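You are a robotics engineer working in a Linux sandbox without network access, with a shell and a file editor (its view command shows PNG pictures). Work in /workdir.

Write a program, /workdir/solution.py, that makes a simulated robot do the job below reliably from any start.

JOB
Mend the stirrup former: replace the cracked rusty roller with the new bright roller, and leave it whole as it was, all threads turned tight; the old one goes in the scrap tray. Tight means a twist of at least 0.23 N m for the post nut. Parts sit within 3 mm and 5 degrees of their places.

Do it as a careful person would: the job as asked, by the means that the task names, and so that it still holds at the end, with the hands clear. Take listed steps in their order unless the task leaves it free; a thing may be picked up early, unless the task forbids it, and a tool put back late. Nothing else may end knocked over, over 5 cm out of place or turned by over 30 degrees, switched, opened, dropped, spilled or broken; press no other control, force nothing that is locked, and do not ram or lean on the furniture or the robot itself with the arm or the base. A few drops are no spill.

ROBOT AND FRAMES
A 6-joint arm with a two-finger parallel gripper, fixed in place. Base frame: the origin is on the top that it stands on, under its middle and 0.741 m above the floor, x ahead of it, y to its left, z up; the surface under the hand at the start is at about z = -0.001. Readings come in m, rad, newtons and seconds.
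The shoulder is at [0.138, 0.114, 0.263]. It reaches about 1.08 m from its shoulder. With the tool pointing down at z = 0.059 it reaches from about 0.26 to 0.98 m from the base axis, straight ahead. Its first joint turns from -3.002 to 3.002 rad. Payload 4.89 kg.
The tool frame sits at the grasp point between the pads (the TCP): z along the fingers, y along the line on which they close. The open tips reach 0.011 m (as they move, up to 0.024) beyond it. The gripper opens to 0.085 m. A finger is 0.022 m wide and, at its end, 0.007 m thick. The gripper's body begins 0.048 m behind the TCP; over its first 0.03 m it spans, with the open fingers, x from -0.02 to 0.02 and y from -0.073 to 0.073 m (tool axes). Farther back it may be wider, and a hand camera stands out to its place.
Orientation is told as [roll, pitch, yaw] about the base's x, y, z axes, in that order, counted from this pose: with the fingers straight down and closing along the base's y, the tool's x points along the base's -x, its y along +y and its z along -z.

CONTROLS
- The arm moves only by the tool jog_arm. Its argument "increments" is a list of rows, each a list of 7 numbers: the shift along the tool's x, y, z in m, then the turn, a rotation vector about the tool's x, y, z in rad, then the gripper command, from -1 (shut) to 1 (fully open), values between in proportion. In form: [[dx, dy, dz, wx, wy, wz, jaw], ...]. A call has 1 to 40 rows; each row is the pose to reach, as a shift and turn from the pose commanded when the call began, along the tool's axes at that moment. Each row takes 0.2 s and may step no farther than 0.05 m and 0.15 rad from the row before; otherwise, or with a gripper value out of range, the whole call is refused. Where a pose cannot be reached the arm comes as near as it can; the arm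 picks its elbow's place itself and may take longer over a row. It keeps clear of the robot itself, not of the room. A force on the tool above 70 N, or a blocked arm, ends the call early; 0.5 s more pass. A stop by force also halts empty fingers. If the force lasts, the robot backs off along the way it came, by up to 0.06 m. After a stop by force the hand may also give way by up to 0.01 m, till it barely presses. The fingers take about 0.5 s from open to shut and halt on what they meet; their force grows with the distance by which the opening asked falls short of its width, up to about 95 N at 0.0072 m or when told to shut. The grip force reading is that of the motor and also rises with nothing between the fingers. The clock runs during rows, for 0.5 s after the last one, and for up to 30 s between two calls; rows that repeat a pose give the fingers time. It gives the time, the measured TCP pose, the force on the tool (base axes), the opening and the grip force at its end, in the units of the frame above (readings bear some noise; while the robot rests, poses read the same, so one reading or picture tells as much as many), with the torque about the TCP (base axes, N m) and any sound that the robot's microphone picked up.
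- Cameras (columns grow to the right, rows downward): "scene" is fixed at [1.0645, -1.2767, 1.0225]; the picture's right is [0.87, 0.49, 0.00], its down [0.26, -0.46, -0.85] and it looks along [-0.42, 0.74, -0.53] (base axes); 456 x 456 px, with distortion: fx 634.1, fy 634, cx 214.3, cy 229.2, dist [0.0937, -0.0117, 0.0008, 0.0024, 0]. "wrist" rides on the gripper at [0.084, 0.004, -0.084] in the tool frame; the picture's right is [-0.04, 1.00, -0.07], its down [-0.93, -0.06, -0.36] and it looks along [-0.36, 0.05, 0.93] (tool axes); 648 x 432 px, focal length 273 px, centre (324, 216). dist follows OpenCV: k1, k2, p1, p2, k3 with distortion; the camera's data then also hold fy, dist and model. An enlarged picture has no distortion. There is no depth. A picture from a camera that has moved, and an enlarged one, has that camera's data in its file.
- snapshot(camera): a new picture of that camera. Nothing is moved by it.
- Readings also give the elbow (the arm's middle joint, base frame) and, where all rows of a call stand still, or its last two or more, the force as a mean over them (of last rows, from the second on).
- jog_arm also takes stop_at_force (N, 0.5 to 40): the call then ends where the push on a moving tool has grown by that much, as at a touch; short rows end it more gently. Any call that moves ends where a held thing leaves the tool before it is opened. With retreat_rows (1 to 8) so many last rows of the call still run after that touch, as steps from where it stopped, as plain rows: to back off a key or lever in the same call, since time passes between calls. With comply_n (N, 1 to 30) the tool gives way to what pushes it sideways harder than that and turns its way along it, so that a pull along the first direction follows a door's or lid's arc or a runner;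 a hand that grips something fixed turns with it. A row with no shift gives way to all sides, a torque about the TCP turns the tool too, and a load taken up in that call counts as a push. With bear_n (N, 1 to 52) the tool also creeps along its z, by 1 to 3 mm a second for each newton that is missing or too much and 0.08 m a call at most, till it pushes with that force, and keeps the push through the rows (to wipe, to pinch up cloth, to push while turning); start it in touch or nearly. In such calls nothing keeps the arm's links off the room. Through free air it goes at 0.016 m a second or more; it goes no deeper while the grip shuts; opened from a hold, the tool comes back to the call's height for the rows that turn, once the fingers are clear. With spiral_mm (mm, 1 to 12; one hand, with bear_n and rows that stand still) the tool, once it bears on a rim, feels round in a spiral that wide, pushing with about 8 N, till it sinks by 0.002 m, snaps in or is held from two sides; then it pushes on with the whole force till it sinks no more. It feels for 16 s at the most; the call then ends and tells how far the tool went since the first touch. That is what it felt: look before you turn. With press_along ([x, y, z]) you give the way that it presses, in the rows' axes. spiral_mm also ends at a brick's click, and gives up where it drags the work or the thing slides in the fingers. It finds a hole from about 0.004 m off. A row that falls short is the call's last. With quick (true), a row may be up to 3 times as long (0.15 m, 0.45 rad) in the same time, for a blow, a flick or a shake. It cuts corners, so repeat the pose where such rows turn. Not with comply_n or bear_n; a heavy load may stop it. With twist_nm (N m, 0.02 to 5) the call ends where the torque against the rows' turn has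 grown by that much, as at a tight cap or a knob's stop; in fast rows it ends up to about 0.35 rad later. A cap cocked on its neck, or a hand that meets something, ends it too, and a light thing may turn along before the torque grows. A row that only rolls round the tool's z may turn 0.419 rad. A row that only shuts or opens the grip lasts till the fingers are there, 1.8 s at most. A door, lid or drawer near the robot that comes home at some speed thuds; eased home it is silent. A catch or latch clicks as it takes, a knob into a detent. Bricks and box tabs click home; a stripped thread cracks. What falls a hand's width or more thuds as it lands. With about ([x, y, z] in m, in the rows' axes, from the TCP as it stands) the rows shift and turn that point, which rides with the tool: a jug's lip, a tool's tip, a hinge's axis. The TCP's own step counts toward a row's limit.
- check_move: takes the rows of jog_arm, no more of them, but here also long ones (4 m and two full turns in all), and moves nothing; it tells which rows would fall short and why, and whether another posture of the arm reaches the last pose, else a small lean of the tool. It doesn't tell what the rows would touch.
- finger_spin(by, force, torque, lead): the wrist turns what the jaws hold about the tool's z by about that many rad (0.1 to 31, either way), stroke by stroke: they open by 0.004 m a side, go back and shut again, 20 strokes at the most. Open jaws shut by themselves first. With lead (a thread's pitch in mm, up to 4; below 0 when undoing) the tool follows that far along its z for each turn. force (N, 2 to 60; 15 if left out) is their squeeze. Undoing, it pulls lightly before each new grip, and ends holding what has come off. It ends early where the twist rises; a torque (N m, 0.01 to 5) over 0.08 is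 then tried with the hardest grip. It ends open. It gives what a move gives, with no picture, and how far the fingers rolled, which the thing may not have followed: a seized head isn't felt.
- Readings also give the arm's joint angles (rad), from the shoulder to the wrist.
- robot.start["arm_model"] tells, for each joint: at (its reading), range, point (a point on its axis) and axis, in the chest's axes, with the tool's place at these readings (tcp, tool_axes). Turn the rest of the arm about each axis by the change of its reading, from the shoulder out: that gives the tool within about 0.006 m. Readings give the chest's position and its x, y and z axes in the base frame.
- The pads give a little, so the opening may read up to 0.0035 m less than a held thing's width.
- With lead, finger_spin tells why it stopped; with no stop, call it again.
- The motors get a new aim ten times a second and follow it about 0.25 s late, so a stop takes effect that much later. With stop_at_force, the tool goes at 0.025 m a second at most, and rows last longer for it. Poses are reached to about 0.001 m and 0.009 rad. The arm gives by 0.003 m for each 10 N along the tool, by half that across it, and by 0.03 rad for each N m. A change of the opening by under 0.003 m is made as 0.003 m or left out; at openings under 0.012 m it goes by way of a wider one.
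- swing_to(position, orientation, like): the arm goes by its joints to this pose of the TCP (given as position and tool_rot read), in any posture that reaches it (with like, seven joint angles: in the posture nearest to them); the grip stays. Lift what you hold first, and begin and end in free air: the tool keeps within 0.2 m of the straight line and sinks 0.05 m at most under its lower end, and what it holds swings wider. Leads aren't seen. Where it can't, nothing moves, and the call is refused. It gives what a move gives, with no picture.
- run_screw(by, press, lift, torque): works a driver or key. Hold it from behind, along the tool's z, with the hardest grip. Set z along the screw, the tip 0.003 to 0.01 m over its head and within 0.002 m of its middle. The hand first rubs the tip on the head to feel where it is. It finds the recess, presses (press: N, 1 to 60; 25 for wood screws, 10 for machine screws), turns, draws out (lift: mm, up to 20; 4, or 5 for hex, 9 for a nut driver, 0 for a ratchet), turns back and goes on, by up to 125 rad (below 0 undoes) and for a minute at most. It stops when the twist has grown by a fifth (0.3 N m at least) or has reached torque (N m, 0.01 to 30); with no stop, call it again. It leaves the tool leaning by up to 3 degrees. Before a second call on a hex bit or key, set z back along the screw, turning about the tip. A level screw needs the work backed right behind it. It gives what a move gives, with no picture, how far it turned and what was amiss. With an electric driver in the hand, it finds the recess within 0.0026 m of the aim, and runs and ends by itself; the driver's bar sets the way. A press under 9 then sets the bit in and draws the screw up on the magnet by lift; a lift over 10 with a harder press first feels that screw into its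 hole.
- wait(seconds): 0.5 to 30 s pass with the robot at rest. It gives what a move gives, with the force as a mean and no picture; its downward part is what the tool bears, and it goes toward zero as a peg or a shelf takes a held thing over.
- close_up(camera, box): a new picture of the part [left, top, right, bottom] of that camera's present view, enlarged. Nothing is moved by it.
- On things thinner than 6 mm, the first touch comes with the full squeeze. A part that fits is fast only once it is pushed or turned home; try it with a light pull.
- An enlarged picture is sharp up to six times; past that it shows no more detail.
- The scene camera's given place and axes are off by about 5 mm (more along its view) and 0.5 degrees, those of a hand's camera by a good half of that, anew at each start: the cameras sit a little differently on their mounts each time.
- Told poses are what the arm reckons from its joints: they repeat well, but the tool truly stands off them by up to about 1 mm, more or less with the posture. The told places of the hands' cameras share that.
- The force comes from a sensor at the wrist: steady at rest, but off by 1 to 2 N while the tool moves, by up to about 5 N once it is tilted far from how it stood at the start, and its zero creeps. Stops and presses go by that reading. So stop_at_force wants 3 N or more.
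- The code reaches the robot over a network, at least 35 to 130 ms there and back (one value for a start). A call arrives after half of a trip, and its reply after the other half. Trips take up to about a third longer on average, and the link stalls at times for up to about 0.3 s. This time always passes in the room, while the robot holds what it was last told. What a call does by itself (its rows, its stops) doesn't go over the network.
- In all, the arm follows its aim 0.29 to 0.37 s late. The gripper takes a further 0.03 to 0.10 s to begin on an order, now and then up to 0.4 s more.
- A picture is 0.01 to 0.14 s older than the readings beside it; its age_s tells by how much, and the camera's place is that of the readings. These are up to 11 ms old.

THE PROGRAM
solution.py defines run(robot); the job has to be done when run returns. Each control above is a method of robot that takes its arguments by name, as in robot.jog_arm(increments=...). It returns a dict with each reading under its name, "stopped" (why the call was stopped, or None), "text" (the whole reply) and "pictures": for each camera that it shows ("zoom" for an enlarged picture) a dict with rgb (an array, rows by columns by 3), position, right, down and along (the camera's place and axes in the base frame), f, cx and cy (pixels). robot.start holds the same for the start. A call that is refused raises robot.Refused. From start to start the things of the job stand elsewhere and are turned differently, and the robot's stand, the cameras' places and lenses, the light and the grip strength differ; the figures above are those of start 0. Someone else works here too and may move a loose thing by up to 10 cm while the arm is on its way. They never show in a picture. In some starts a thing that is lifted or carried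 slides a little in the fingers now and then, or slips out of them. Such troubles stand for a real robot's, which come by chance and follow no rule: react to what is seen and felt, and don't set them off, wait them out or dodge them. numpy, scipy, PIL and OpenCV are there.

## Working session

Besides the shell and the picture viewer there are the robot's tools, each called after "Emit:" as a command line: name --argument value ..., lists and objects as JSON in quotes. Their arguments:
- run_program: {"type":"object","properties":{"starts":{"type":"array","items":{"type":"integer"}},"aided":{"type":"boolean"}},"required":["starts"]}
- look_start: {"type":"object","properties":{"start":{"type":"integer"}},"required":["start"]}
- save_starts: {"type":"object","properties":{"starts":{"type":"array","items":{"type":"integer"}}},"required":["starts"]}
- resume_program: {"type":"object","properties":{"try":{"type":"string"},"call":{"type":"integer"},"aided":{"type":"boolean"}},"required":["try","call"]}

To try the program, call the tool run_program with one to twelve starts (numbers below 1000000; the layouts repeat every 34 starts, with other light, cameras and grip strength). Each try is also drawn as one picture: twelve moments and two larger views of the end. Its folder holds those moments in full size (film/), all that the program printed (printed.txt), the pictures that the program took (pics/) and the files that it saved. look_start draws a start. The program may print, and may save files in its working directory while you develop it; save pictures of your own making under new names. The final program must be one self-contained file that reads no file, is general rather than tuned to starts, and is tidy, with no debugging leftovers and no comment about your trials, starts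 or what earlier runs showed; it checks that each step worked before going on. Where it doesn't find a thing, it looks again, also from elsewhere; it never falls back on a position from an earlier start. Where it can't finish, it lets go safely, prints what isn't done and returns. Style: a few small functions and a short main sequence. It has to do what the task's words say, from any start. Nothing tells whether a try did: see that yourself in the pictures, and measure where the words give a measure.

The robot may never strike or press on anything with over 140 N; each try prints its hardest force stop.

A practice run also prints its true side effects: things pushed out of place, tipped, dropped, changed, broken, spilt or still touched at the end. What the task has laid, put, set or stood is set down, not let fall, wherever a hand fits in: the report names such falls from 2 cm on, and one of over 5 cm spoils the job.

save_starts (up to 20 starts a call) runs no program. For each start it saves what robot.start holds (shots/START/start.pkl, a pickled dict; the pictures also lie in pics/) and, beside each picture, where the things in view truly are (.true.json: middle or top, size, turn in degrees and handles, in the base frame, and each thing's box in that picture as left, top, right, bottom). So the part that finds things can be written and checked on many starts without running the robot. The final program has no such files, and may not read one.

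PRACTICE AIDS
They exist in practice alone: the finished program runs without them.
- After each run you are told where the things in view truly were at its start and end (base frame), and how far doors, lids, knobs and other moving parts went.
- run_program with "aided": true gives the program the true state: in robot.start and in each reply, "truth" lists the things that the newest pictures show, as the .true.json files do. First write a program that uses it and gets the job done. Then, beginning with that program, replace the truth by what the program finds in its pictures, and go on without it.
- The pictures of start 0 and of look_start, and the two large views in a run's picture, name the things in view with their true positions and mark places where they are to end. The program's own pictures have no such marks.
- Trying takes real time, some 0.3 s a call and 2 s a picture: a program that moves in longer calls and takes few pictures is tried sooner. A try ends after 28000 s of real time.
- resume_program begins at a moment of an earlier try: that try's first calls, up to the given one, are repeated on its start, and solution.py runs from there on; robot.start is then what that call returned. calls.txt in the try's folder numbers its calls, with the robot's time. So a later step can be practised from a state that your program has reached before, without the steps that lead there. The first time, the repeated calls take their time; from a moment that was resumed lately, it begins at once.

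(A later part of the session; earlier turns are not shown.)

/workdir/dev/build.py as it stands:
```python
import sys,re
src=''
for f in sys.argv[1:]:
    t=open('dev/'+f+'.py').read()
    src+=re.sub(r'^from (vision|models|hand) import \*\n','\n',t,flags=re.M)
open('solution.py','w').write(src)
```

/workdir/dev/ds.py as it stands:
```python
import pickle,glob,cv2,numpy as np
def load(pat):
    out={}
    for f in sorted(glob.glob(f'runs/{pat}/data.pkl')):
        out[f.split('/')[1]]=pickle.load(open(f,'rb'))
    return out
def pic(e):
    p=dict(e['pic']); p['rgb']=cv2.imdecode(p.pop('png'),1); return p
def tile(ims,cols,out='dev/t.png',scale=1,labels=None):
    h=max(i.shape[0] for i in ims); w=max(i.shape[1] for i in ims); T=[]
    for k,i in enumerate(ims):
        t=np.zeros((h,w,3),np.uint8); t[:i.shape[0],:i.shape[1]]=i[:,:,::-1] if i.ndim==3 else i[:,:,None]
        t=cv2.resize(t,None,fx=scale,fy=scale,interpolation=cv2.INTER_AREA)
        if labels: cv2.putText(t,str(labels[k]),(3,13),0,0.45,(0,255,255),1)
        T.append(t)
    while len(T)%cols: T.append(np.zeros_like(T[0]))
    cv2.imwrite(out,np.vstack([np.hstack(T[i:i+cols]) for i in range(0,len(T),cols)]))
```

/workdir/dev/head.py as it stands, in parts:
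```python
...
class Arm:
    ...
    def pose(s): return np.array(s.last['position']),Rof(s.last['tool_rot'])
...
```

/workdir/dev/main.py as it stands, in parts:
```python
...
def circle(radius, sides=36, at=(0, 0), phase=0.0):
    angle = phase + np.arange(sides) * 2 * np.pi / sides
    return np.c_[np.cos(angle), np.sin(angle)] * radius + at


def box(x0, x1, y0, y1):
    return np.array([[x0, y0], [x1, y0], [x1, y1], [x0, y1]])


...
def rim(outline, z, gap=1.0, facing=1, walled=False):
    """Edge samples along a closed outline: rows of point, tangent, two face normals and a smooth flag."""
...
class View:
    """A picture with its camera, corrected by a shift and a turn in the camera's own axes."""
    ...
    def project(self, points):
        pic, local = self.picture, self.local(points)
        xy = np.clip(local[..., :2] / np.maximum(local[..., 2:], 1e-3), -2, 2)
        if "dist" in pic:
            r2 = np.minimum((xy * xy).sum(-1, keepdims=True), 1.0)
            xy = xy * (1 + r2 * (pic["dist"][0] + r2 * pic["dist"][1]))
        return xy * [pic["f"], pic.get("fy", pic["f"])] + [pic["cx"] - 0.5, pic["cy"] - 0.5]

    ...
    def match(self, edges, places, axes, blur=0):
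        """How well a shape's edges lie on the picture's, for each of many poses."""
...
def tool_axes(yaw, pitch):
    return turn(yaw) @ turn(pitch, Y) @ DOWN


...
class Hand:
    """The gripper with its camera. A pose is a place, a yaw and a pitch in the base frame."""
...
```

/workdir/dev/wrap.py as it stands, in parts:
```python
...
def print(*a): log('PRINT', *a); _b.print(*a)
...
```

View /workdir/dev/t.png

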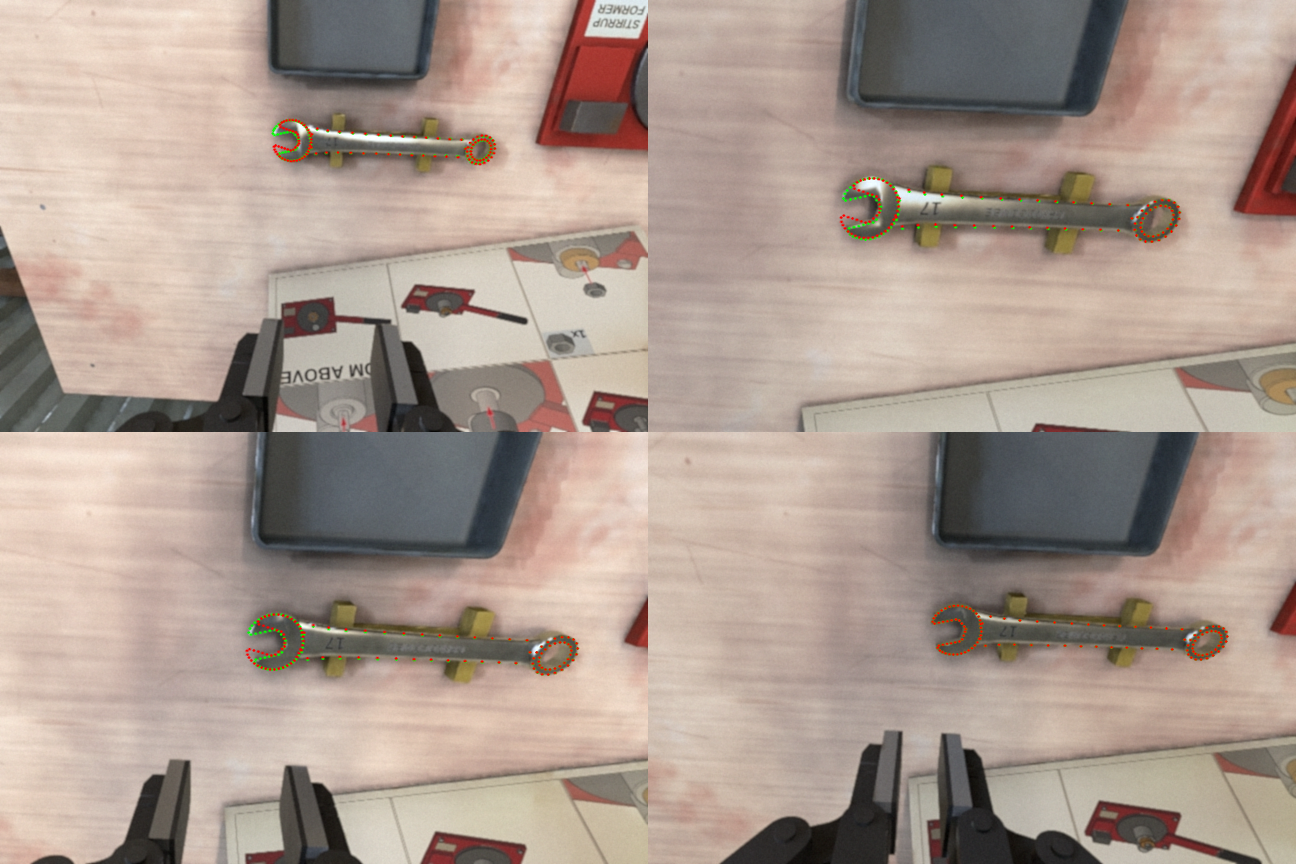

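```bash
cd /workdir && grep -v "stops so far" runs/014_start8/log.txt | cut -c1-330 | sed -n '/> use_spanner/,$p' | grep -v close_up | head -120 | cut -c1-250
```

```text
> use_spanner
215 jog_arm 1 rows [0.0, 0.0, -0.0064, 0.0, 0.0, 0.0, -0.2706] -> t 364.6 p [0.6006, -0.2502, 0.1895] r [0.001, 0.002, 0.721] F [0.2, 0.2, -0.1] T [-0.06, 0.06, -0.02] w 0.0313 g 0.1 
216 jog_arm 3 rows [-0.0008, -0.0913, 0.0001, 0.0, -0.0007, -0.0005, -0.2706] -> t 365.9 p [0.662, -0.318, 0.189] r [0.005, 0.002, 0.721] F [0.2, 0.8, 0.3] T [-0.14, 0.03, -0.01] w 0.0313 g 0.1 
  GLIMPSE spanner half 0.025 [0.38 0.24 0.22] err [-0.56 -2.81  7.76] tilt 8.6 (true 2) warm 0.10 0.5s
218 jog_arm 3 rows [0.0026, 0.0908, 0.0, 0.0, -0.0004, -0.0002, -0.2706] -> t 367.8 p [0.5996, -0.2522, 0.1893] r [0.0, 0.002, 0.721] F [0.6, 0.2, 0.3] T [-0.04, 0.09, 0.03] w 0.0313 g 0.0 
219 jog_arm 1 rows [-0.0001, 0.0, 0.0066, -0.0, -0.0004, -0.0, -0.2706] -> t 368.8 p [0.5997, -0.2524, 0.1826] r [0.003, 0.002, 0.721] F [0.3, 0.4, 0.5] T [-0.11, 0.07, 0.02] w 0.0313 g 0.1 
  EXAMINE spanner True score 0.35 err [-0.28 -1.55  5.37] tilt 6.2 (true 2)
> straddle spanner
221 jog_arm 11 rows [-0.0012, 0.0009, -0.0, 0.0003, -0.0003, -1.3973, -0.2235] -> t 371.9 p [0.5996, -0.2504, 0.1826] r [-0.006, 0.002, 2.126] F [0.2, 0.5, 0.1] T [-0.09, 0.05, 0.0] w 0.0313 g 0.0 
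222 jog_arm 2 rows [0.0, -0.0001, 0.0634, -0.0, -0.0004, 0.0, -0.2235] -> t 373.1 p [0.5997, -0.2506, 0.1188] r [-0.003, -0.001, 2.124] F [0.3, 0.2, 0.9] T [-0.07, 0.07, 0.02] w 0.0313 g 0.0 
223 jog_arm 12 rows [0.0, -0.0001, 0.0594, 0.0, 0.0, 0.0, -0.2235] 5 -> t 376.2 p [0.6004, -0.2506, 0.0599] r [-0.003, -0.001, 2.124] F [0.2, 0.3, 0.6] T [-0.07, 0.05, 0.04] w 0.0313 g 0.1 
224 jog_arm 9 rows [-0.0001, 0.0, 0.017, 0.0, 0.0, 0.0, -0.2235] 5 -> t 378.7 p [0.6006, -0.25, 0.0434] r [-0.003, 0.0, 2.124] F [0.1, 0.5, 0.6] T [-0.09, 0.03, 0.02] w 0.0313 g 0.0 
225 jog_arm 1 rows [0.0, 0.0, 0.0, 0.0, 0.0, 0.0, -1.0] -> t 379.9 p [0.6006, -0.2499, 0.0433] r [-0.003, 0.0, 2.124] F [0.2, 0.7, 0.6] T [-0.13, 0.05, 0.01] w 0.0 g 22.2 
PRINT Setback: the spanner was not gripped.
226 jog_arm 1 rows [0.0, 0.0, 0.0, 0.0, 0.0, 0.0, -0.6706] -> t 381.1 p [0.6006, -0.2499, 0.0434] r [-0.003, 0.0, 2.124] F [-0.1, 0.4, 0.7] T [-0.08, 0.01, 0.02] w 0.0141 g 0.1 
227 jog_arm 3 rows [-0.0, 0.0, -0.0762, 0.0, 0.0, 0.0, -0.6706] -> t 382.4 p [0.6001, -0.2502, 0.1191] r [-0.003, 0.0, 2.124] F [0.1, 0.3, -0.3] T [-0.06, 0.04, 0.0] w 0.0141 g 0.0 
228 jog_arm 1 rows [0.0, -0.0, -0.0, 0.0, 0.0001, 0.0, -0.6706] -> t 383.4 p [0.6002, -0.2502, 0.1187] r [-0.003, 0.0, 2.124] F [0.2, 0.3, -0.4] T [-0.06, 0.04, 0.0] w 0.0141 g 0.1 
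> use_spanner
229 jog_arm 3 rows [0.0, 0.0, -0.0701, 0.0, 0.0, 0.0, -0.6706] -> t 384.7 p [0.6001, -0.2502, 0.1894] r [-0.003, 0.0, 2.124] F [0.7, 0.4, -0.4] T [-0.09, 0.12, 0.0] w 0.0141 g 0.0 
230 jog_arm 11 rows [0.0915, -0.0154, 0.0, 0.0, 0.0, 1.4014, -0.6706] -> t 387.6 p [0.6614, -0.3205, 0.1891] r [0.004, 0.0, 0.722] F [0.0, 0.7, -0.4] T [-0.13, 0.04, 0.02] w 0.0141 g 0.1 
  GLIMPSE spanner half 0.025 [0.39 0.23 0.22] err [-0.16  0.43  1.16] tilt 4.3 (true 2) warm 0.10 0.5s
232 jog_arm 3 rows [-0.0015, 0.0942, 0.0, 0.0, 0.0, 0.0, -0.6706] -> t 389.6 p [0.6003, -0.248, 0.189] r [0.0, -0.002, 0.725] F [0.4, 0.3, 0.2] T [-0.05, 0.08, 0.02] w 0.0141 g 0.0 
233 jog_arm 1 rows [0.0001, -0.0001, 0.0066, -0.0, 0.0004, -0.0, -0.6706] -> t 390.5 p [0.6003, -0.2481, 0.1828] r [0.003, 0.0, 0.724] F [0.3, 0.8, 0.0] T [-0.16, 0.05, 0.02] w 0.0141 g 0.0 
  EXAMINE spanner True score 0.38 err [-0.34  0.61  1.19] tilt 3.4 (true 2)
> straddle spanner
235 jog_arm 11 rows [0.0001, 0.0002, 0.0, 0.0, 0.0, -1.3964, -0.2235] -> t 393.7 p [0.5996, -0.2483, 0.1828] r [-0.002, -0.004, 2.119] F [0.7, 1.0, 0.3] T [-0.19, 0.08, 0.0] w 0.0328 g 0.0 
236 jog_arm 2 rows [0.0001, -0.0001, 0.0635, -0.0, 0.0008, 0.0, -0.2235] -> t 394.8 p [0.6, -0.2487, 0.1191] r [-0.002, -0.004, 2.119] F [0.3, 0.6, 0.5] T [-0.13, 0.06, 0.0] w 0.0328 g 0.0 
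237 jog_arm 13 rows [-0.0, -0.0001, 0.0636, 0.0, 0.0, 0.0, -0.2235] 5 -> t 398.1 p [0.6002, -0.2487, 0.0554] r [-0.002, -0.002, 2.119] F [0.4, 0.8, 0.4] T [-0.16, 0.1, 0.02] w 0.0328 g 0.0 
238 jog_arm 9 rows [-0.0001, -0.0, 0.017, 0.0, 0.0, 0.0, -0.2235] 5 -> t 400.7 p [0.6001, -0.2487, 0.0382] r [-0.002, -0.002, 2.119] F [0.6, 0.2, 0.3] T [-0.06, 0.1, 0.02] w 0.0328 g 0.0 
239 jog_arm 1 rows [0.0, 0.0, 0.0, 0.0, 0.0, 0.0, -1.0] -> t 401.8 p [0.6001, -0.2487, 0.0384] r [-0.002, 0.0, 2.119] F [0.5, 0.7, 0.9] T [-0.21, 0.06, 0.02] w 0.0189 g 29.5 
240 jog_arm 7 rows [-0.0001, 0.0, -0.0807, 0.0, 0.0, 0.0, -1.0] -> t 403.9 p [0.6002, -0.248, 0.1191] r [-0.002, -0.002, 2.119] F [0.1, 0.6, -1.5] T [-0.13, 0.02, 0.0] w 0.0189 g 29.6 
241 jog_arm 29 rows [-0.1969, 0.1822, 0.0002, -0.0015, 0.0005, -2.5016, -1.0] -> t 410.4 p [0.3419, -0.1752, 0.1184] r [0.002, -0.002, -1.66] F [0.7, 0.6, -0.9] T [-0.09, 0.1, 0.0] w 0.0189 g 30.1 
243 jog_arm 2 rows [-0.0019, 0.0025, 0.0142, 0.0, 0.0004, 0.0052, -1.0] -> t 411.7 p [0.3443, -0.1769, 0.1044] r [0.002, 0.0, -1.667] F [0.3, 0.5, -0.9] T [-0.1, 0.04, 0.02] w 0.0189 g 30.1 
245 jog_arm 2 rows [-0.0, 0.0003, 0.0147, 0.0, 0.0, -0.0082, -1.0] -> t 413.0 p [0.3446, -0.177, 0.0901] r [0.002, 0.0, -1.658] F [0.3, 0.6, -0.9] T [-0.12, 0.05, 0.0] w 0.0189 g 30.3 
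246 jog_arm 32 rows [0.0307, -0.0087, 0.0, 0.0, 0.0, 0.0, -1.0] 8 -> t 414.8 p [0.3443, -0.1765, 0.0904] r [0.003, -0.008, -1.655] F [-0.2, -0.2, -0.5] T [-0.02, 0.05, 0.05] w 0.0189 g 29.8 stopped in row 6: the force on the tool changed by as much a
247 jog_arm 6 rows [-0.0289, 0.0081, 0.0002, 0.0, 0.008, -0.0, -1.0] -> t 416.9 p [0.3496, -0.2063, 0.0892] r [0.0, 0.007, -1.663] F [0.3, 0.7, -1.3] T [-0.12, 0.05, 0.0] w 0.0189 g 29.4 
> return_spanner [ 0.6  -0.25  0.02]
> put spanner
248 jog_arm 3 rows [0.0, 0.0, -0.029, 0.0, 0.0, 0.0, -1.0] -> t 418.3 p [0.3492, -0.2059, 0.1184] r [0.0, 0.01, -1.663] F [0.5, 0.4, -1.3] T [-0.06, 0.06, 0.01] w 0.0189 g 30.1 
249 jog_arm 29 rows [-0.0206, 0.2534, -0.0002, -0.0039, -0.0013, 2.5011, -1.0] -> t 424.8 p [0.6002, -0.2496, 0.1192] r [-0.006, -0.004, 2.121] F [-0.4, 0.6, -1.3] T [-0.16, -0.06, 0.02] w 0.0189 g 29.7 
> held_pose spanner
  GLIMPSE spanner half 0.008 [0.47 0.03 0.03] err [0.72 0.83 0.16] tilt 2.6 (true 1) warm 0.04 0.5s
  HELD spanner [ 1.65 -1.4  22.05] tilt 2.6
251 jog_arm 1 rows [-0.0017, 0.0014, 0.0, -0.0, 0.0008, 0.0, -1.0] -> t 426.3 p [0.5978, -0.249, 0.1192] r [-0.004, -0.002, 2.121] F [0.4, 0.6, -0.9] T [-0.12, 0.06, 0.02] w 0.0189 g 29.4 
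252 jog_arm 19 rows [-0.0001, -0.0002, 0.0756, 0.0, 0.0, 0.0, -1.0] 5 -> t 430.8 p [0.5984, -0.2486, 0.0432] r [-0.004, -0.002, 2.123] F [0.1, 0.5, -0.7] T [-0.11, 0.03, 0.02] w 0.0189 g 30.0 
253 jog_arm 10 rows [-0.0001, -0.0, 0.0099, 0.0, 0.0, 0.0, -1.0] 5 -> t 433.2 p [0.5987, -0.2481, 0.0385] r [-0.003, 0.0, 2.122] F [0.2, 0.3, 0.9] T [-0.15, 0.0, 0.0] w 0.0189 g 29.4 stopped in row 9: the force on the tool changed by as much as was a
  PUT spanner
254 jog_arm 1 rows [0.0, 0.0, 0.0, 0.0, 0.0, 0.0, -0.2259] -> t 434.4 p [0.5987, -0.2482, 0.0384] r [-0.003, 0.0, 2.122] F [0.0, 0.7, 0.3] T [-0.14, 0.02, 0.01] w 0.0328 g 0.0 
255 jog_arm 6 rows [0.0, 0.0, -0.1507, 0.0, 0.0, 0.0, -0.2259] -> t 436.3 p [0.5974, -0.2482, 0.1889] r [-0.003, 0.0, 2.122] F [0.2, 0.6, -0.2] T [-0.11, 0.03, 0.01] w 0.0328 g 0.1 
256 jog_arm 11 rows [0.0915, -0.016, -0.0001, 0.0, 0.0, 1.4001, -0.2259] -> t 439.2 p [0.6594, -0.318, 0.1886] r [0.0, -0.003, 0.719] F [0.1, 0.6, 0.3] T [-0.12, 0.03, 0.02] w 0.0328 g 0.1 
  GLIMPSE spanner half 0.025 [0.38 0.23 0.19] err [  1.35   4.68 -14.37] tilt 8.0 (true 2) warm 0.08 0.5s
258 jog_arm 3 rows [-0.005, 0.0935, 0.0, -0.0, 0.0006, -0.0006, -0.2259] -> t 441.1 p [0.6015, -0.2443, 0.1884] r [-0.001, -0.003, 0.721] F [0.6, 0.3, 0.1] T [-0.08, 0.09, 0.0] w 0.0328 g 0.0 
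259 jog_arm 1 rows [-0.0001, -0.0001, 0.0064, -0.0, 0.0006, -0.0, -0.2259] -> t 442.1 p [0.6016, -0.2447, 0.1826] r [0.0, -0.003, 0.721] F [0.2, 0.6, 0.3] T [-0.11, 0.05, 0.02] w 0.0328 g 0.1 
  EXAMINE spanner True score 0.35 err [-0.02 -0.06  0.44] tilt 2.2 (true 2)
PRINT Setback: the nut needed the spanner.
261 jog_arm 1 rows [0.0, 0.0, 0.0, -0.0, 0.0006, -0.0, -0.2259] -> t 443.2 p [0.6017, -0.2448, 0.1826] r [0.0, -0.003, 0.721] F [0.0, 0.6, 0.5] T [-0.1, 0.03, 0.01] w 0.0328 g 0.1 
> park nut
262 jog_arm 1 rows [-0.0, 0.0, -0.0066, 0.0, 0.0, 0.0, -0.2259] -> t 444.1 p [0.6018, -0.2445, 0.1894] r [0.0, -0.003, 0.721] F [0.3, 0.6, 0.2] T [-0.1, 0.06, -0.01] w 0.0328 g 0.0 
263 jog_arm 5 rows [0.0826, 0.206, -0.0, -0.0, 0.0011, -0.0005, -0.2259] -> t 445.9 p [0.4034, -0.1443, 0.1893] r [-0.004, -0.005, 0.721] F [0.4, 0.0, 0.1] T [-0.04, 0.09, -0.01] w 0.0328 g 0.1 
  GLIMPSE nut half 0.025 [0.69 0.5  0.49] err [-0.68 -0.46  2.91] tilt 0.7 (true 0) warm -0.05 0.2s
265 jog_arm 3 rows [0.0012, 0.0915, -0.0, -0.0, 0.001, -0.0002, -0.2259] -> t 447.5 p [0.3422, -0.0768, 0.1893] r [-0.004, -0.003, 0.721] F [0.8, -0.2, -0.1] T [0.0, 0.12, 0.01] w 0.0328 g 0.0 
266 jog_arm 2 rows [-0.0, 0.0, 0.07, -0.0, 0.0006, -0.0, -0.2259] -> t 448.6 p [0.3418, -0.0768, 0.1194] r [0.002, -0.003, 0.721] F [0.4, 0.6, 0.7] T [-0.1, 0.07, 0.02] w 0.0328 g 0.0 
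  EXAMINE nut True score 0.65 err [-0.69  1.09  0.61] tilt 0.6 (true 0)
> unscrew
> straddle nut
268 jog_arm 1 rows [-0.0011, 0.0012, 0.0, 0.0, 0.0006, 0.0029, -0.2706] -> t 450.4 p [0.3418, -0.0751, 0.1192] r [0.0, -0.003, 0.721] F [0.3, 0.4, 0.5] T [-0.07, 0.07, 0.03] w 0.03 g 0.1 
269 jog_arm 3 rows [-0.0001, -0.0, 0.0142, 0.0, 0.0, 0.0, -0.2706] 5 -> t 451.7 p [0.3422, -0.0754, 0.1051] r [0.0, -0.003, 0.721] F [0.3, 0.5, 0.3] T [-0.1, 0.04, 0.01] w 0.03 g 0.1 
270 jog_arm 9 rows [-0.0001, 0.0001, 0.016, 0.0, 0.0, 0.0, -0.2706] 5 -> t 454.3 p [0.342, -0.0752, 0.0893] r [0.0, -0.003, 0.721] F [0.1, 0.4, 0.3] T [-0.1, 0.02, -0.02] w 0.03 g 0.0 
271 finger_spin -31 25 1.5 -1.5 -> t 504.0 p [0.3418, -0.0752, 0.0907] r [0.0, -0.003, 0.03] F [0.4, 0.6, -0.4] T [-0.1, 0.07, 0.0] w 0.026 g 0.0 it turns too hard, or the strokes slip, at about 0.76 N m
     | fingers rolled: -5.096
     | strokes: 6
272 jog_arm 4 rows [-0.0003, 0.0, -0.0985, 0.0, 0.0, 0.0, -0.2706] -> t 505.5 p [0.3419, -0.0752, 0.1896] r [0.0, -0.005, 0.03] F [0.7, 0.6, -0.8] T [-0.12, 0.09, -0.01] w 0.0313 g 0.0 
273 jog_arm 9 rows [-0.3126, -0.2529, 0.0011, -0.0012, 0.0033, -0.6919, -0.2706] -> t 508.0 p [0.6616, -0.3189, 0.1892] r [0.004, -0.003, 0.721] F [-0.1, 1.0, 0.1] T [-0.2, -0.01, -0.01] w 0.0313 g 0.2 
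  GLIMPSE spanner half 0.025 [0.37 0.25 0.2 ] err [-0.1   0.87 -0.63] tilt 4.9 (true 2) warm 0.08 0.5s
275 jog_arm 3 rows [-0.0006, 0.0935, 0.0, -0.0, 0.0006, -0.0002, -0.2706] -> t 510.0 p [0.6001, -0.2485, 0.189] r [0.0, 0.0, 0.719] F [0.6, 0.5, 0.2] T [-0.11, 0.09, 0.01] w 0.0313 g 0.2 
276 jog_arm 1 rows [-0.0001, 0.0, 0.0066, 0.0, 0.0, 0.0, -0.2706] -> t 510.9 p [0.6002, -0.2485, 0.183] r [0.002, 0.002, 0.719] F [0.3, 0.7, 0.4] T [-0.13, 0.04, 0.02] w 0.0313 g 0.1 
  EXAMINE spanner True score 0.36 err [-0.27  0.36  0.51] tilt 1.8 (true 2)
> use_spanner
278 jog_arm 1 rows [0.0, 0.0, -0.0065, 0.0, 0.0, 0.0, -0.2706] -> t 512.1 p [0.6002, -0.2485, 0.189] r [0.002, 0.002, 0.719] F [0.6, 0.9, -0.5] T [-0.14, 0.09, -0.01] w 0.0313 g 0.0 
279 jog_arm 3 rows [0.0002, -0.0929, -0.0, 0.0, -0.0007, -0.0014, -0.2706] -> t 513.5 p [0.6621, -0.3183, 0.1888] r [0.005, 0.002, 0.719] F [0.2, 1.2, -0.1] T [-0.22, 0.03, 0.04] w 0.0313 g 0.1 
  GLIMPSE spanner half 0.025 [0.39 0.31 0.18] err [-0.46 -0.12  1.16] tilt 4.7 (true 2) warm 0.09 0.5s
281 jog_arm 3 rows [0.0006, 0.0925, 0.0, 0.0, -0.0004, -0.0006, -0.2706] -> t 515.4 p [0.6001, -0.2491, 0.1892] r [0.0, 0.0, 0.719] F [0.5, 0.2, 0.0] T [-0.07, 0.09, 0.02] w 0.0313 g 0.0 
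282 jog_arm 1 rows [-0.0, -0.0, 0.0066, 0.0, 0.0, 0.0, -0.2706] -> t 516.3 p [0.6001, -0.2492, 0.1827] r [0.002, 0.002, 0.719] F [0.5, 0.7, 0.4] T [-0.14, 0.08, 0.0] w 0.0313 g 0.1 
  EXAMINE spanner True score 0.37 err [-0.33  0.05  0.98] tilt 0.9 (true 2)
> straddle spanner
284 jog_arm 11 rows [-0.0002, 0.0001, -0.0, 0.0003, -0.0003, -1.4114, -0.2235] -> t 519.5 p [0.6002, -0.2491, 0.1826] r [0.004, -0.002, 2.133] F [0.1, 0.3, 0.2] T [-0.07, 0.03, 0.02] w 0.034 g 0.1 
285 jog_arm 2 rows [0.0, -0.0, 0.0634, -0.0, 0.0004, -0.0, -0.2235] -> t 520.6 p [0.5997, -0.2486, 0.1187] r [0.003, -0.002, 2.131] F [0.5, 0.4, 0.2] T [-0.11, 0.07, 0.01] w 0.034 g 0.1 
286 jog_arm 13 rows [0.0001, -0.0001, 0.0638, 0.0, 0.0, 0.0, -0.2235] 5 -> t 524.0 p [0.6003, -0.249, 0.0555] r [0.002, -0.002, 2.131] F [0.1, 0.7, 0.1] T [-0.14, 0.02, 0.0] w 0.034 g 0.0 
287 jog_arm 9 rows [-0.0, -0.0, 0.017, 0.0, 0.0, 0.0, -0.2235] 5 -> t 526.5 p [0.6003, -0.2488, 0.0383] r [0.003, -0.002, 2.131] F [0.4, 0.7, 0.1] T [-0.14, 0.06, 0.02] w 0.034 g 0.0 
288 jog_arm 1 rows [0.0, 0.0, 0.0, 0.0, 0.0, 0.0, -1.0] -> t 527.6 p [0.6003, -0.2487, 0.0383] r [0.003, -0.002, 2.131] F [0.5, 0.7, 0.2] T [-0.18, 0.02, 0.02] w 0.0189 g 29.9 
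289 jog_arm 7 rows [-0.0001, 0.0, -0.0809, 0.0, 0.0, 0.0, -1.0] -> t 529.8 p [0.6001, -0.2487, 0.1197] r [0.002, 0.0, 2.131] F [0.1, 0.7, -1.5] T [-0.13, -0.02, 0.01] w 0.0189 g 29.8 
290 jog_arm 29 rows [-0.1992, 0.179, 0.0003, -0.0012, 0.0004, -2.496, -1.0] -> t 536.3 p [0.3426, -0.1759, 0.1184] r [0.003, 0.0, -1.654] F [0.7, 0.2, -1.3] T [-0.04, 0.09, 0.0] w 0.0189 g 29.6 
292 jog_arm 2 rows [-0.0001, 0.0023, 0.014, 0.0, 0.0, 0.0007, -1.0] -> t 537.6 p [0.3446, -0.1759, 0.1048] r [0.003, 0.0, -1.653] F [0.3, 0.3, -0.9] T [-0.09, 0.04, 0.01] w 0.0189 g 29.8 
294 jog_arm 2 rows [-0.0002, 0.0014, 0.0148, 0.0, 0.0, -0.0149, -1.0] -> t 538.9 p [0.346, -0.1769, 0.0897] r [0.004, 0.0, -1.644] F [0.1, 0.2, -0.8] T [-0.07, 0.01, 0.02] w 0.0189 g 29.9 
295 jog_arm 33 rows [0.0311, -0.0084, -0.0001, 0.0, 0.0, 0.0, -1.0] 8 -> t 546.2 p [0.3403, -0.1476, 0.0903] r [0.003, -0.009, -1.644] F [0.1, -6.2, -1.8] T [-0.19, 0.05, 0.04] w 0.0189 g 30.0 
296 jog_arm 20 rows [0.0125, 0.0375, -0.0001, -0.0025, 0.0088, -0.55, -1.0] 35 -> t 550.9 p [0.3788, -0.1377, 0.0906] r [-0.002, -0.007, -1.082] F [-0.6, -8.4, -1.8] T [-0.3, -0.02, 0.32] w 0.0189 g 29.6 
297 jog_arm 7 rows [-0.0289, 0.008, 0.0, -0.0, 0.0014, 0.0, -1.0] -> t 553.0 p [0.3987, -0.157, 0.0903] r [0.003, 0.003, -1.091] F [0.0, 0.9, -1.2] T [-0.16, 0.03, 0.0] w 0.0189 g 29.4 
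> return_spanner [ 0.6  -0.25  0.02]
> put spanner
298 jog_arm 3 rows [0.0001, 0.0, -0.0289, 0.0, 0.0, 0.0, -1.0] -> t 554.4 p [0.3985, -0.1569, 0.1187] r [0.007, 0.012, -1.091] F [0.3, 0.6, -1.9] T [-0.11, 0.1, 0.01] w 0.0189 g 29.8 
299 jog_arm 24 rows [-0.1744, 0.1366, -0.0009, -0.0073, -0.0003, 3.0603, -1.0] -> t 559.9 p [0.6009, -0.2485, 0.1188] r [-0.009, -0.005, 2.133] F [-0.1, 0.7, -1.1] T [-0.16, -0.04, -0.01] w 0.0189 g 29.9 
> held_pose spanner
  GLIMPSE spanner half 0.008 [0.43 0.03 0.03] err [-2.94  1.35 -7.26] tilt 4.6 (true 0) warm -0.01 0.5s
  HELD spanner [-2.64  0.81 30.06] tilt 4.6
301 jog_arm 1 rows [0.0027, -0.0004, -0.0001, 0.0, 0.001, -0.0, -1.0] -> t 561.5 p [0.602, -0.2505, 0.1189] r [-0.009, -0.005, 2.131] F [0.0, 0.5, -1.0] T [-0.14, 0.01, 0.0] w 0.0189 g 29.7 
302 jog_arm 17 rows [0.0001, -0.0, 0.0676, 0.0, 0.0, 0.0, -1.0] 5 -> t 565.6 p [0.6023, -0.2506, 0.0511] r [-0.009, -0.005, 2.131] F [0.0, 0.9, -0.6] T [-0.18, 0.01, 0.0] w 0.0189 g 29.7 
303 jog_arm 10 rows [0.0, 0.0, 0.0099, 0.0, 0.0, 0.0, -1.0] 5 -> t 568.3 p [0.6022, -0.2506, 0.0422] r [-0.009, -0.005, 2.131] F [0.1, 0.6, -0.6] T [-0.09, 0.01, 0.0] w 0.0189 g 29.9 
PRINT Setback: the spanner did not come to rest where it should.
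304 jog_arm 7 rows [-0.0002, 0.0, -0.0775, 0.0, 0.0, 0.0, -1.0] -> t 570.5 p [0.6022, -0.2504, 0.1195] r [-0.009, -0.005, 2.131] F [0.0, 0.6, -1.8] T [-0.15, -0.01, -0.02] w 0.0189 g 30.0 
305 jog_arm 1 rows [0.0, 0.0, 0.0001, -0.0, 0.003, -0.0, -1.0] -> t 571.4 p [0.6023, -0.2503, 0.1191] r [-0.003, 0.003, 2.131] F [0.5, 0.6, -1.4] T [-0.15, 0.07, 0.0] w 0.0189 g 29.7 
> return_spanner [ 0.6  -0.25  0.02]
> put spanner
306 jog_arm 1 rows [-0.0027, 0.0006, -0.0, 0.0, -0.0006, -0.0005, -1.0] -> t 572.3 p [0.5999, -0.2485, 0.1189] r [-0.003, 0.003, 2.131] F [0.2, 0.2, -1.1] T [-0.07, 0.03, 0.0] w 0.0189 g 30.0 
> held_pose spanner
  GLIMPSE spanner half 0.008 [0.43 0.03 0.03] err [-2.4   1.13 -7.44] tilt 3.1 (true 1) warm -0.02 0.5s
  HELD spanner [-2.41  0.3  30.34] tilt 3.1
308 jog_arm 1 rows [0.0024, -0.0003, -0.0001, -0.0, -0.0006, -0.0, -1.0] -> t 573.9 p [0.6014, -0.2504, 0.1193] r [-0.003, 0.003, 2.131] F [0.2, 0.5, -1.0] T [-0.14, 0.05, 0.01] w 0.0189 g 29.6 
309 jog_arm 17 rows [0.0, -0.0001, 0.0674, 0.0, 0.0, 0.0, -1.0] 5 -> t 578.0 p [0.6023, -0.2503, 0.0513] r [-0.003, 0.003, 2.131] F [0.2, 0.5, -0.7] T [-0.12, 0.06, 0.01] w 0.0189 g 29.8 
310 jog_arm 10 rows [-0.0, 0.0001, 0.0099, 0.0, 0.0, 0.0, -1.0] 5 -> t 580.7 p [0.6024, -0.2505, 0.0422] r [-0.003, 0.003, 2.131] F [0.1, 0.6, -0.5] T [-0.13, 0.02, -0.01] w 0.0189 g 30.2 
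PRINT Setback: the spanner did not come to rest where it should.
```

```bash
cd /workdir && grep -n "out of reach\|robot's body" -B3 -A2 runs/014_start*/log.txt | cut -c1-420 | head -40; ls runs/014_start8; tail -20 runs/014_start8/printed.txt
```

```text
runs/014_start8/log.txt-842-404 jog_arm 2 rows [0.0, 0.0, -0.0199, 0.0, 0.0, 0.0, -1.0] -> t 731.7 p [0.1253, -0.4436, 0.3277] r [-0.002, 0.003, 0.721] F [0.1, 0.5, -1.6] T [-0.11, 0.06, 0.01] w 0.0189 g 29.3 
runs/014_start8/log.txt-843-     | stops so far: 2, the hardest at 70 N
runs/014_start8/log.txt-844-405 jog_arm 7 rows [-0.0096, 0.1961, 0.0001, 0.0, -0.0011, -0.0007, -1.0] -> t 733.1 p [0.087, -0.3961, 0.3273] r [-0.002, 0.002, 0.721] F [0.6, -0.1, -1.3] T [-0.04, 0.13, -0.01] w 0.0189 g 29.5 
runs/014_start8/log.txt:845:     | out of reach, approached as far as the arm can: row 3 (row 3: the arm would meet the robot's body; short by 0.023 m and 0.0 rad)
runs/014_start8/log.txt-846-     | stops so far: 2, the hardest at 70 N
runs/014_start8/log.txt-847-406 close_up {'camera': 'wrist', 'box': [333, 76, 569, 233]} None
--
runs/014_start8/log.txt-1093-525 jog_arm 2 rows [0.008, 0.0565, -0.0, 0.0, 0.0004, 0.0011, -1.0] -> t 899.4 p [0.2598, -0.1782, 0.1191] r [-0.026, 0.001, 0.712] F [0.8, -3.5, 0.2] T [-0.25, -0.03, -0.34] w 0.0189 g 29.5 
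runs/014_start8/log.txt-1094-     | stops so far: 3, the hardest at 70 N
runs/014_start8/log.txt-1095-526 jog_arm 40 rows [-0.0008, 0.002, 0.0799, 0.0, 0.0, 0.0, -1.0] 5 -> t 901.7 p [0.259, -0.1776, 0.1089] r [-0.026, 0.004, 0.708] F [-0.7, -5.7, 1.4] T [-0.27, -0.03, -0.4] w 0.0189 g 29.8 
runs/014_start8/log.txt:1096:     | out of reach, approached as far as the arm can: row 8 (row 8: the arm would meet the robot's body; short by 0.005 m and 0.0 rad)
runs/014_start8/log.txt-1097-     | stops so far: 3, the hardest at 70 N
calls.txt
data.pkl
film
film.png
log.txt
pics
printed.txt
solution.py
    ~~~~~~~~~~~~~^^
  File "solution.py", line 802, in g
    r = f(self, *a, **k)
  File "solution.py", line 624, in set_aside
    hand.feel(self.over(spot, 0.01), 0.002)
    ~~~~~~~~~^^^^^^^^^^^^^^^^^^^^^^^^^^^^^^
  File "solution.py", line 367, in feel
    return bool(self.follow(self.line(place, None, self.pose[4], step), stop_at_force=force))
                ~~~~~~~~~~~^^^^^^^^^^^^^^^^^^^^^^^^^^^^^^^^^^^^^^^^^^^^^^^^^^^^^^^^^^^^^^^^^
  File "solution.py", line 347, in follow
    reason = self.note(self.robot.jog_arm(increments=rows, **options), part[-1])
                       ~~~~~~~~~~~~~~~~~~^^^^^^^^^^^^^^^^^^^^^^^^^^^^
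  File "solution.py", line 818, in call
    r = getattr(s._r, name)(**kw); s.n += 1
           ~~~~~~~~~~~~^^
Refused: row 1 steps farther than a row can; nothing moved
```

```bash
cd /workdir && cat > dev/t_base.py <<'E'
import sys; sys.path.insert(0,'dev')
from ds import *
from main import *
ims=[]
for s in (8,0,5,14,9,22):
    st=pickle.load(open(f'shots/{s}/start.pkl','rb')); v=View(st['pictures']['scene']); im=cv2.resize(v.rgb,None,fx=1,fy=1)
    for x in np.arange(-0.4,0.61,0.1):
        for y in np.arange(-0.6,0.61,0.1):
            u=v.project(np.array([x,y,0])); cv2.circle(im,tuple(np.round(u).astype(int)),1,(0,255,0) if abs(x)>0.01 and abs(y)>0.01 else (255,255,0) if abs(y)<0.01 else (0,255,255),-1)
    ims.append(im)
tile(ims,3)
print(st.keys()); print(st['text'][:1500]); print(st['arm_model'])
E
python3 dev/t_base.py | cut -c1-1500
```

```text
dict_keys(['stopped', 'text', 'time_s', 'position', 'tool_rot', 'ft_force', 'torque', 'width', 'finger_force', 'joint angles', 'elbow', 'chest position', 'chest axes', 'pictures', 'arm_model'])
time_s: 0.0
position: [0.099, -0.5638, 0.3374]
tool_rot: [-0.002, 0.0, 0.0]
ft_force: [0.3, -0.1, -0.2]
torque: [0.02, 0.03, -0.01]
width: 0.0852
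finger_force: 0.1
joint angles: [-1.742, 0.168, 0.0, 1.67, 1.838, 1.571, -1.742]
elbow: [0.0549, -0.071, 0.682]
chest position: [-0.0, -0.0, 0.2631]
chest axes: [[1.0, 0.0003, 0.0], [-0.0003, 1.0, 0.0], [0.0, 0.0, 1.0]]
{'at': [-1.74149, 0.16685, 0.0, 1.66941, 1.83713, 1.57045, -1.74131], 'range': [[-2.96706, 2.96706], [-1.65806, 1.95477], [0.0, 0.0], [0.03491, 2.86234], [-1.15192, 4.76475], [-2.96706, 2.96706], [-3.05433, 3.05433]], 'point': [[0.06, 0.0, 0.0], [0.196, -0.0234, 0.0], [0.196, -0.0234, 0.0], [0.0549, -0.0707, 0.4191], [-0.0093, -0.4435, 0.3163], [0.1158, -0.4651, 0.3163], [0.0989, -0.5637, 0.2164]], 'axis': [[0.0, 0.0, 1.0], [0.9855, -0.1698, 0.0], [0.0, 0.0, 0.0], [0.9855, -0.1698, 0.0], [-0.9855, 0.1698, 0.0], [0.1698, 0.9855, -0.0009], [0.0001, -0.001, -1.0]], 'slides': [False, False, False, False, False, False, False], 'tcp': [0.0989, -0.5639, 0.0743], 'tool_axes': [[-1.0, 0.0001, -0.0001], [0.0001, 1.0, -0.001], [0.0001, -0.001, -1.0]]}
```

View /workdir/dev/t.png

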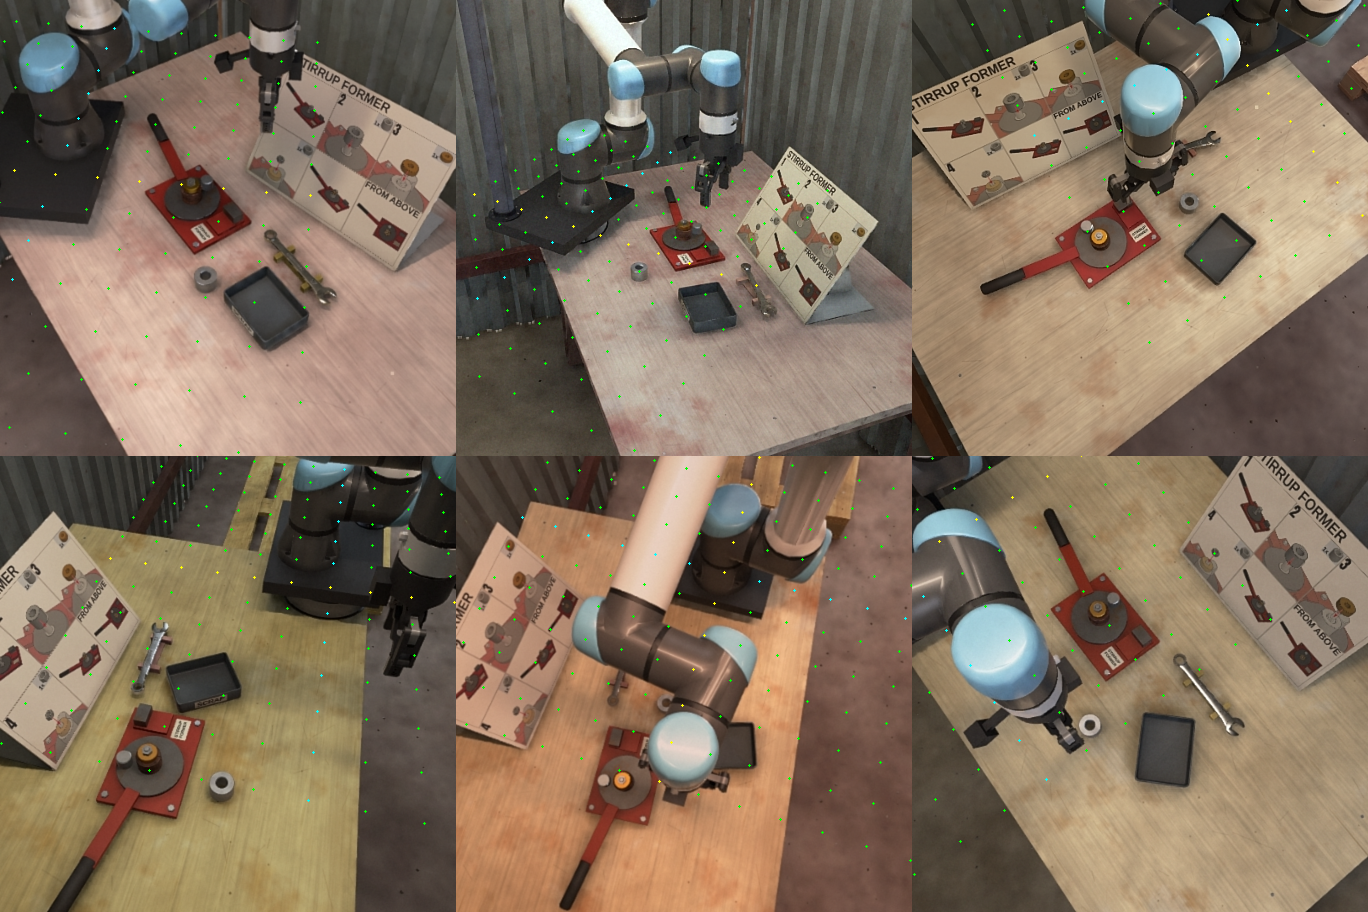

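```bash
cd /workdir && cat > dev/t_base.py <<'E'
import sys; sys.path.insert(0,'dev')
from ds import *
from main import *
V={s:View(pickle.load(open(f'shots/{s}/start.pkl','rb'))['pictures']['scene']) for s in range(54)}
def shape(p): 
    x0,x1,y0,y1,z=p; return box(x0,x1,y0,y1),z
obs={0:{(1,1):(178,187),(1,0):(107,247)},8:{(1,1):(122,107),(1,0):(90,213)},9:{(1,0):(222,129),(1,1):(306,154)},14:{(1,0):(263,136),(1,1):(385,148)}}
for key in (1,1),(1,0):
    r=least_squares(lambda p:np.concatenate([V[s].project(p)-o[key] for s,o in obs.items()]),[0.2,0,0.1]); print(key,r.x,r.fun.round(0))
    r=least_squares(lambda p:np.concatenate([V[s].project(p)-obs[s][key] for s in (0,8)]),[0.2,0,0.1]); print(key,r.x,r.fun.round(0))
def score(p):
    e=rim(box(-0.15,p[0],p[1],p[2]),p[3],0.01)
    return np.mean([v.match(e,np.zeros((1,3)),np.eye(3)[None],1.0)[0] for v in V.values()])
best=[]
rng=np.random.default_rng(0); m=np.array([0.18,-0.22,0.12,0.09]); sd=np.array([0.02,0.04,0.04,0.02])
for it in range(8):
    P=m+sd*rng.standard_normal((60,4)); sc=np.array([score(p) for p in P]); B=P[np.argsort(-sc)[:10]]; m=B.mean(0); sd=0.3*sd+0.7*B.std(0)
print(m,score(m))
ims=[]
for s in (8,0,6,14,9,19,2,20):
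    v=V[s]; im=v.rgb.copy()
    for u in v.project(rim(box(-0.15,*m[:3]),m[3],0.02)[:,:3]): cv2.circle(im,tuple(np.round(u).astype(int)),1,(0,255,0),-1)
    ims.append(im[:300])
tile(ims,3)
E
python3 dev/t_base.py | cut -c1-1500
```

```text
(1, 1) [0.03450248 0.16086203 0.05417635] [-23.   4. -39.   6.  20. -23. -71.   8.]
(1, 1) [0.14938085 0.11901344 0.11790749] [ 0. -0. -0.  0.]
(1, 0) [ 0.09704809 -0.08333137 -0.0368332 ] [ 20.  11.  -1.   1.   7.  16.  32. -19.]
(1, 0) [ 0.15063322 -0.20482177  0.10420608] [ 5. -4. -3.  4.]
[ 0.15030794 -0.21960322  0.14943923  0.0734064 ] 0.0853616895697332
```

View /workdir/dev/t.png

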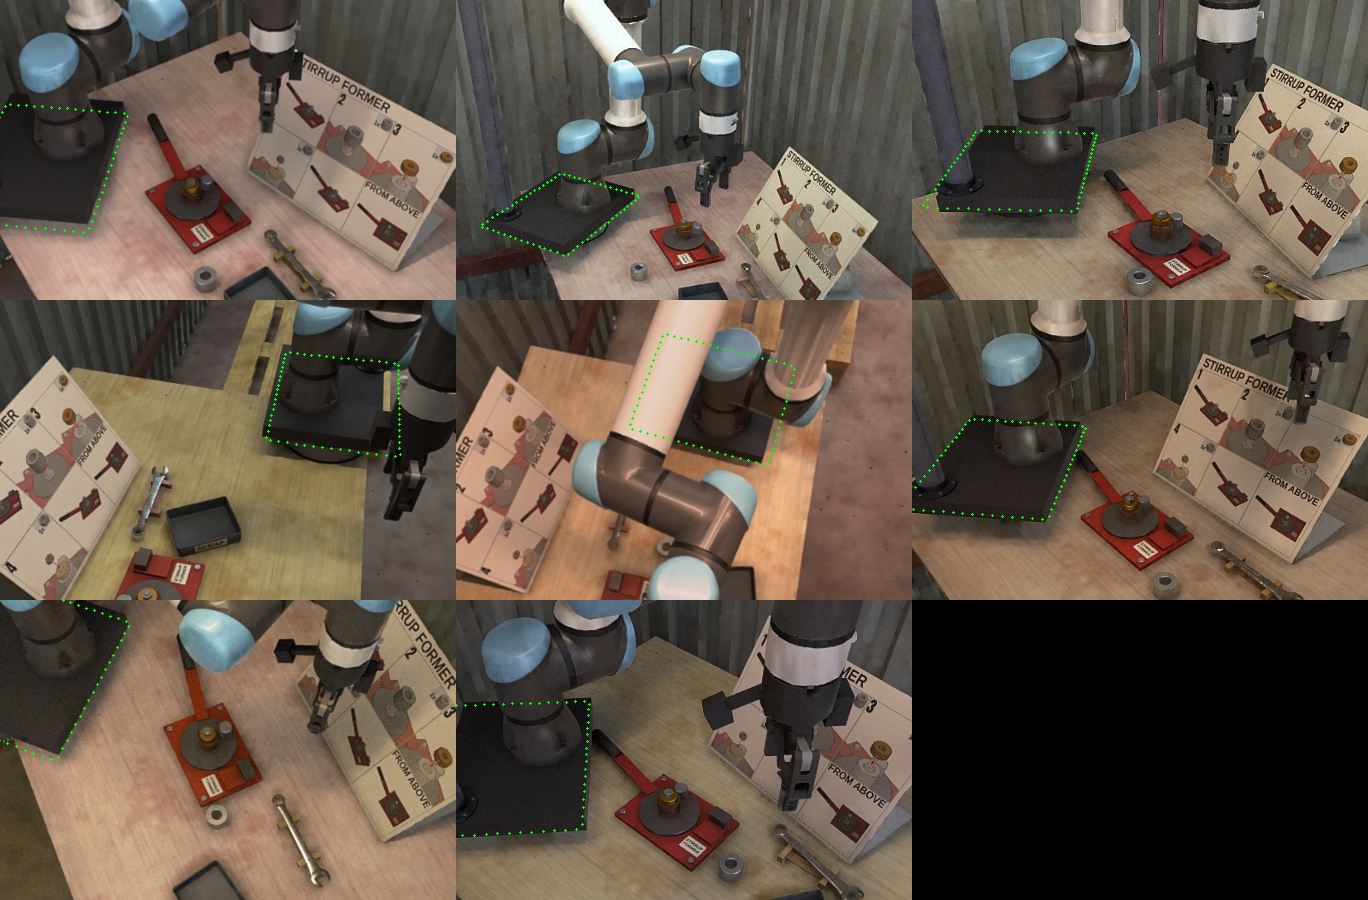

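```bash
cd /workdir && cat > dev/x_chk.py <<'E'

def run(robot):
    h = Hand(robot)
    def chk(place, yaw):
        poses = [np.r_[place[:2], 0.2, yaw, 0], np.r_[place, yaw, 0]]
        axes = tool_axes(*h.pose[3:])
        rows = [np.r_[(p[:3] - h.pose[:3]) @ axes, Rotation.from_matrix(axes.T @ tool_axes(*p[3:])).as_rotvec(), 0].tolist() for p in poses]
        return robot.check_move(increments=rows)
    r = chk(np.array([0.5, -0.2, 0.03]), 0.7); print({k: v for k, v in r.items() if k != 'pictures'})
    r = chk(np.array([0.2, -0.2, 0.03]), 0.7); print({k: v for k, v in r.items() if k != 'pictures'})
    for yaw in 0.7, -0.87, 2.27, -2.44:
        print('yaw', yaw)
        for y in np.arange(0.1, -0.41, -0.05):
            print('%5.2f' % y, ' '.join('X' if 'short' in chk(np.array([x, y, 0.03]), yaw)['text'] else '.' for x in np.arange(0.18, 0.37, 0.03)))
E
python3 dev/build.py main x_chk
```

```text
(no output)
```

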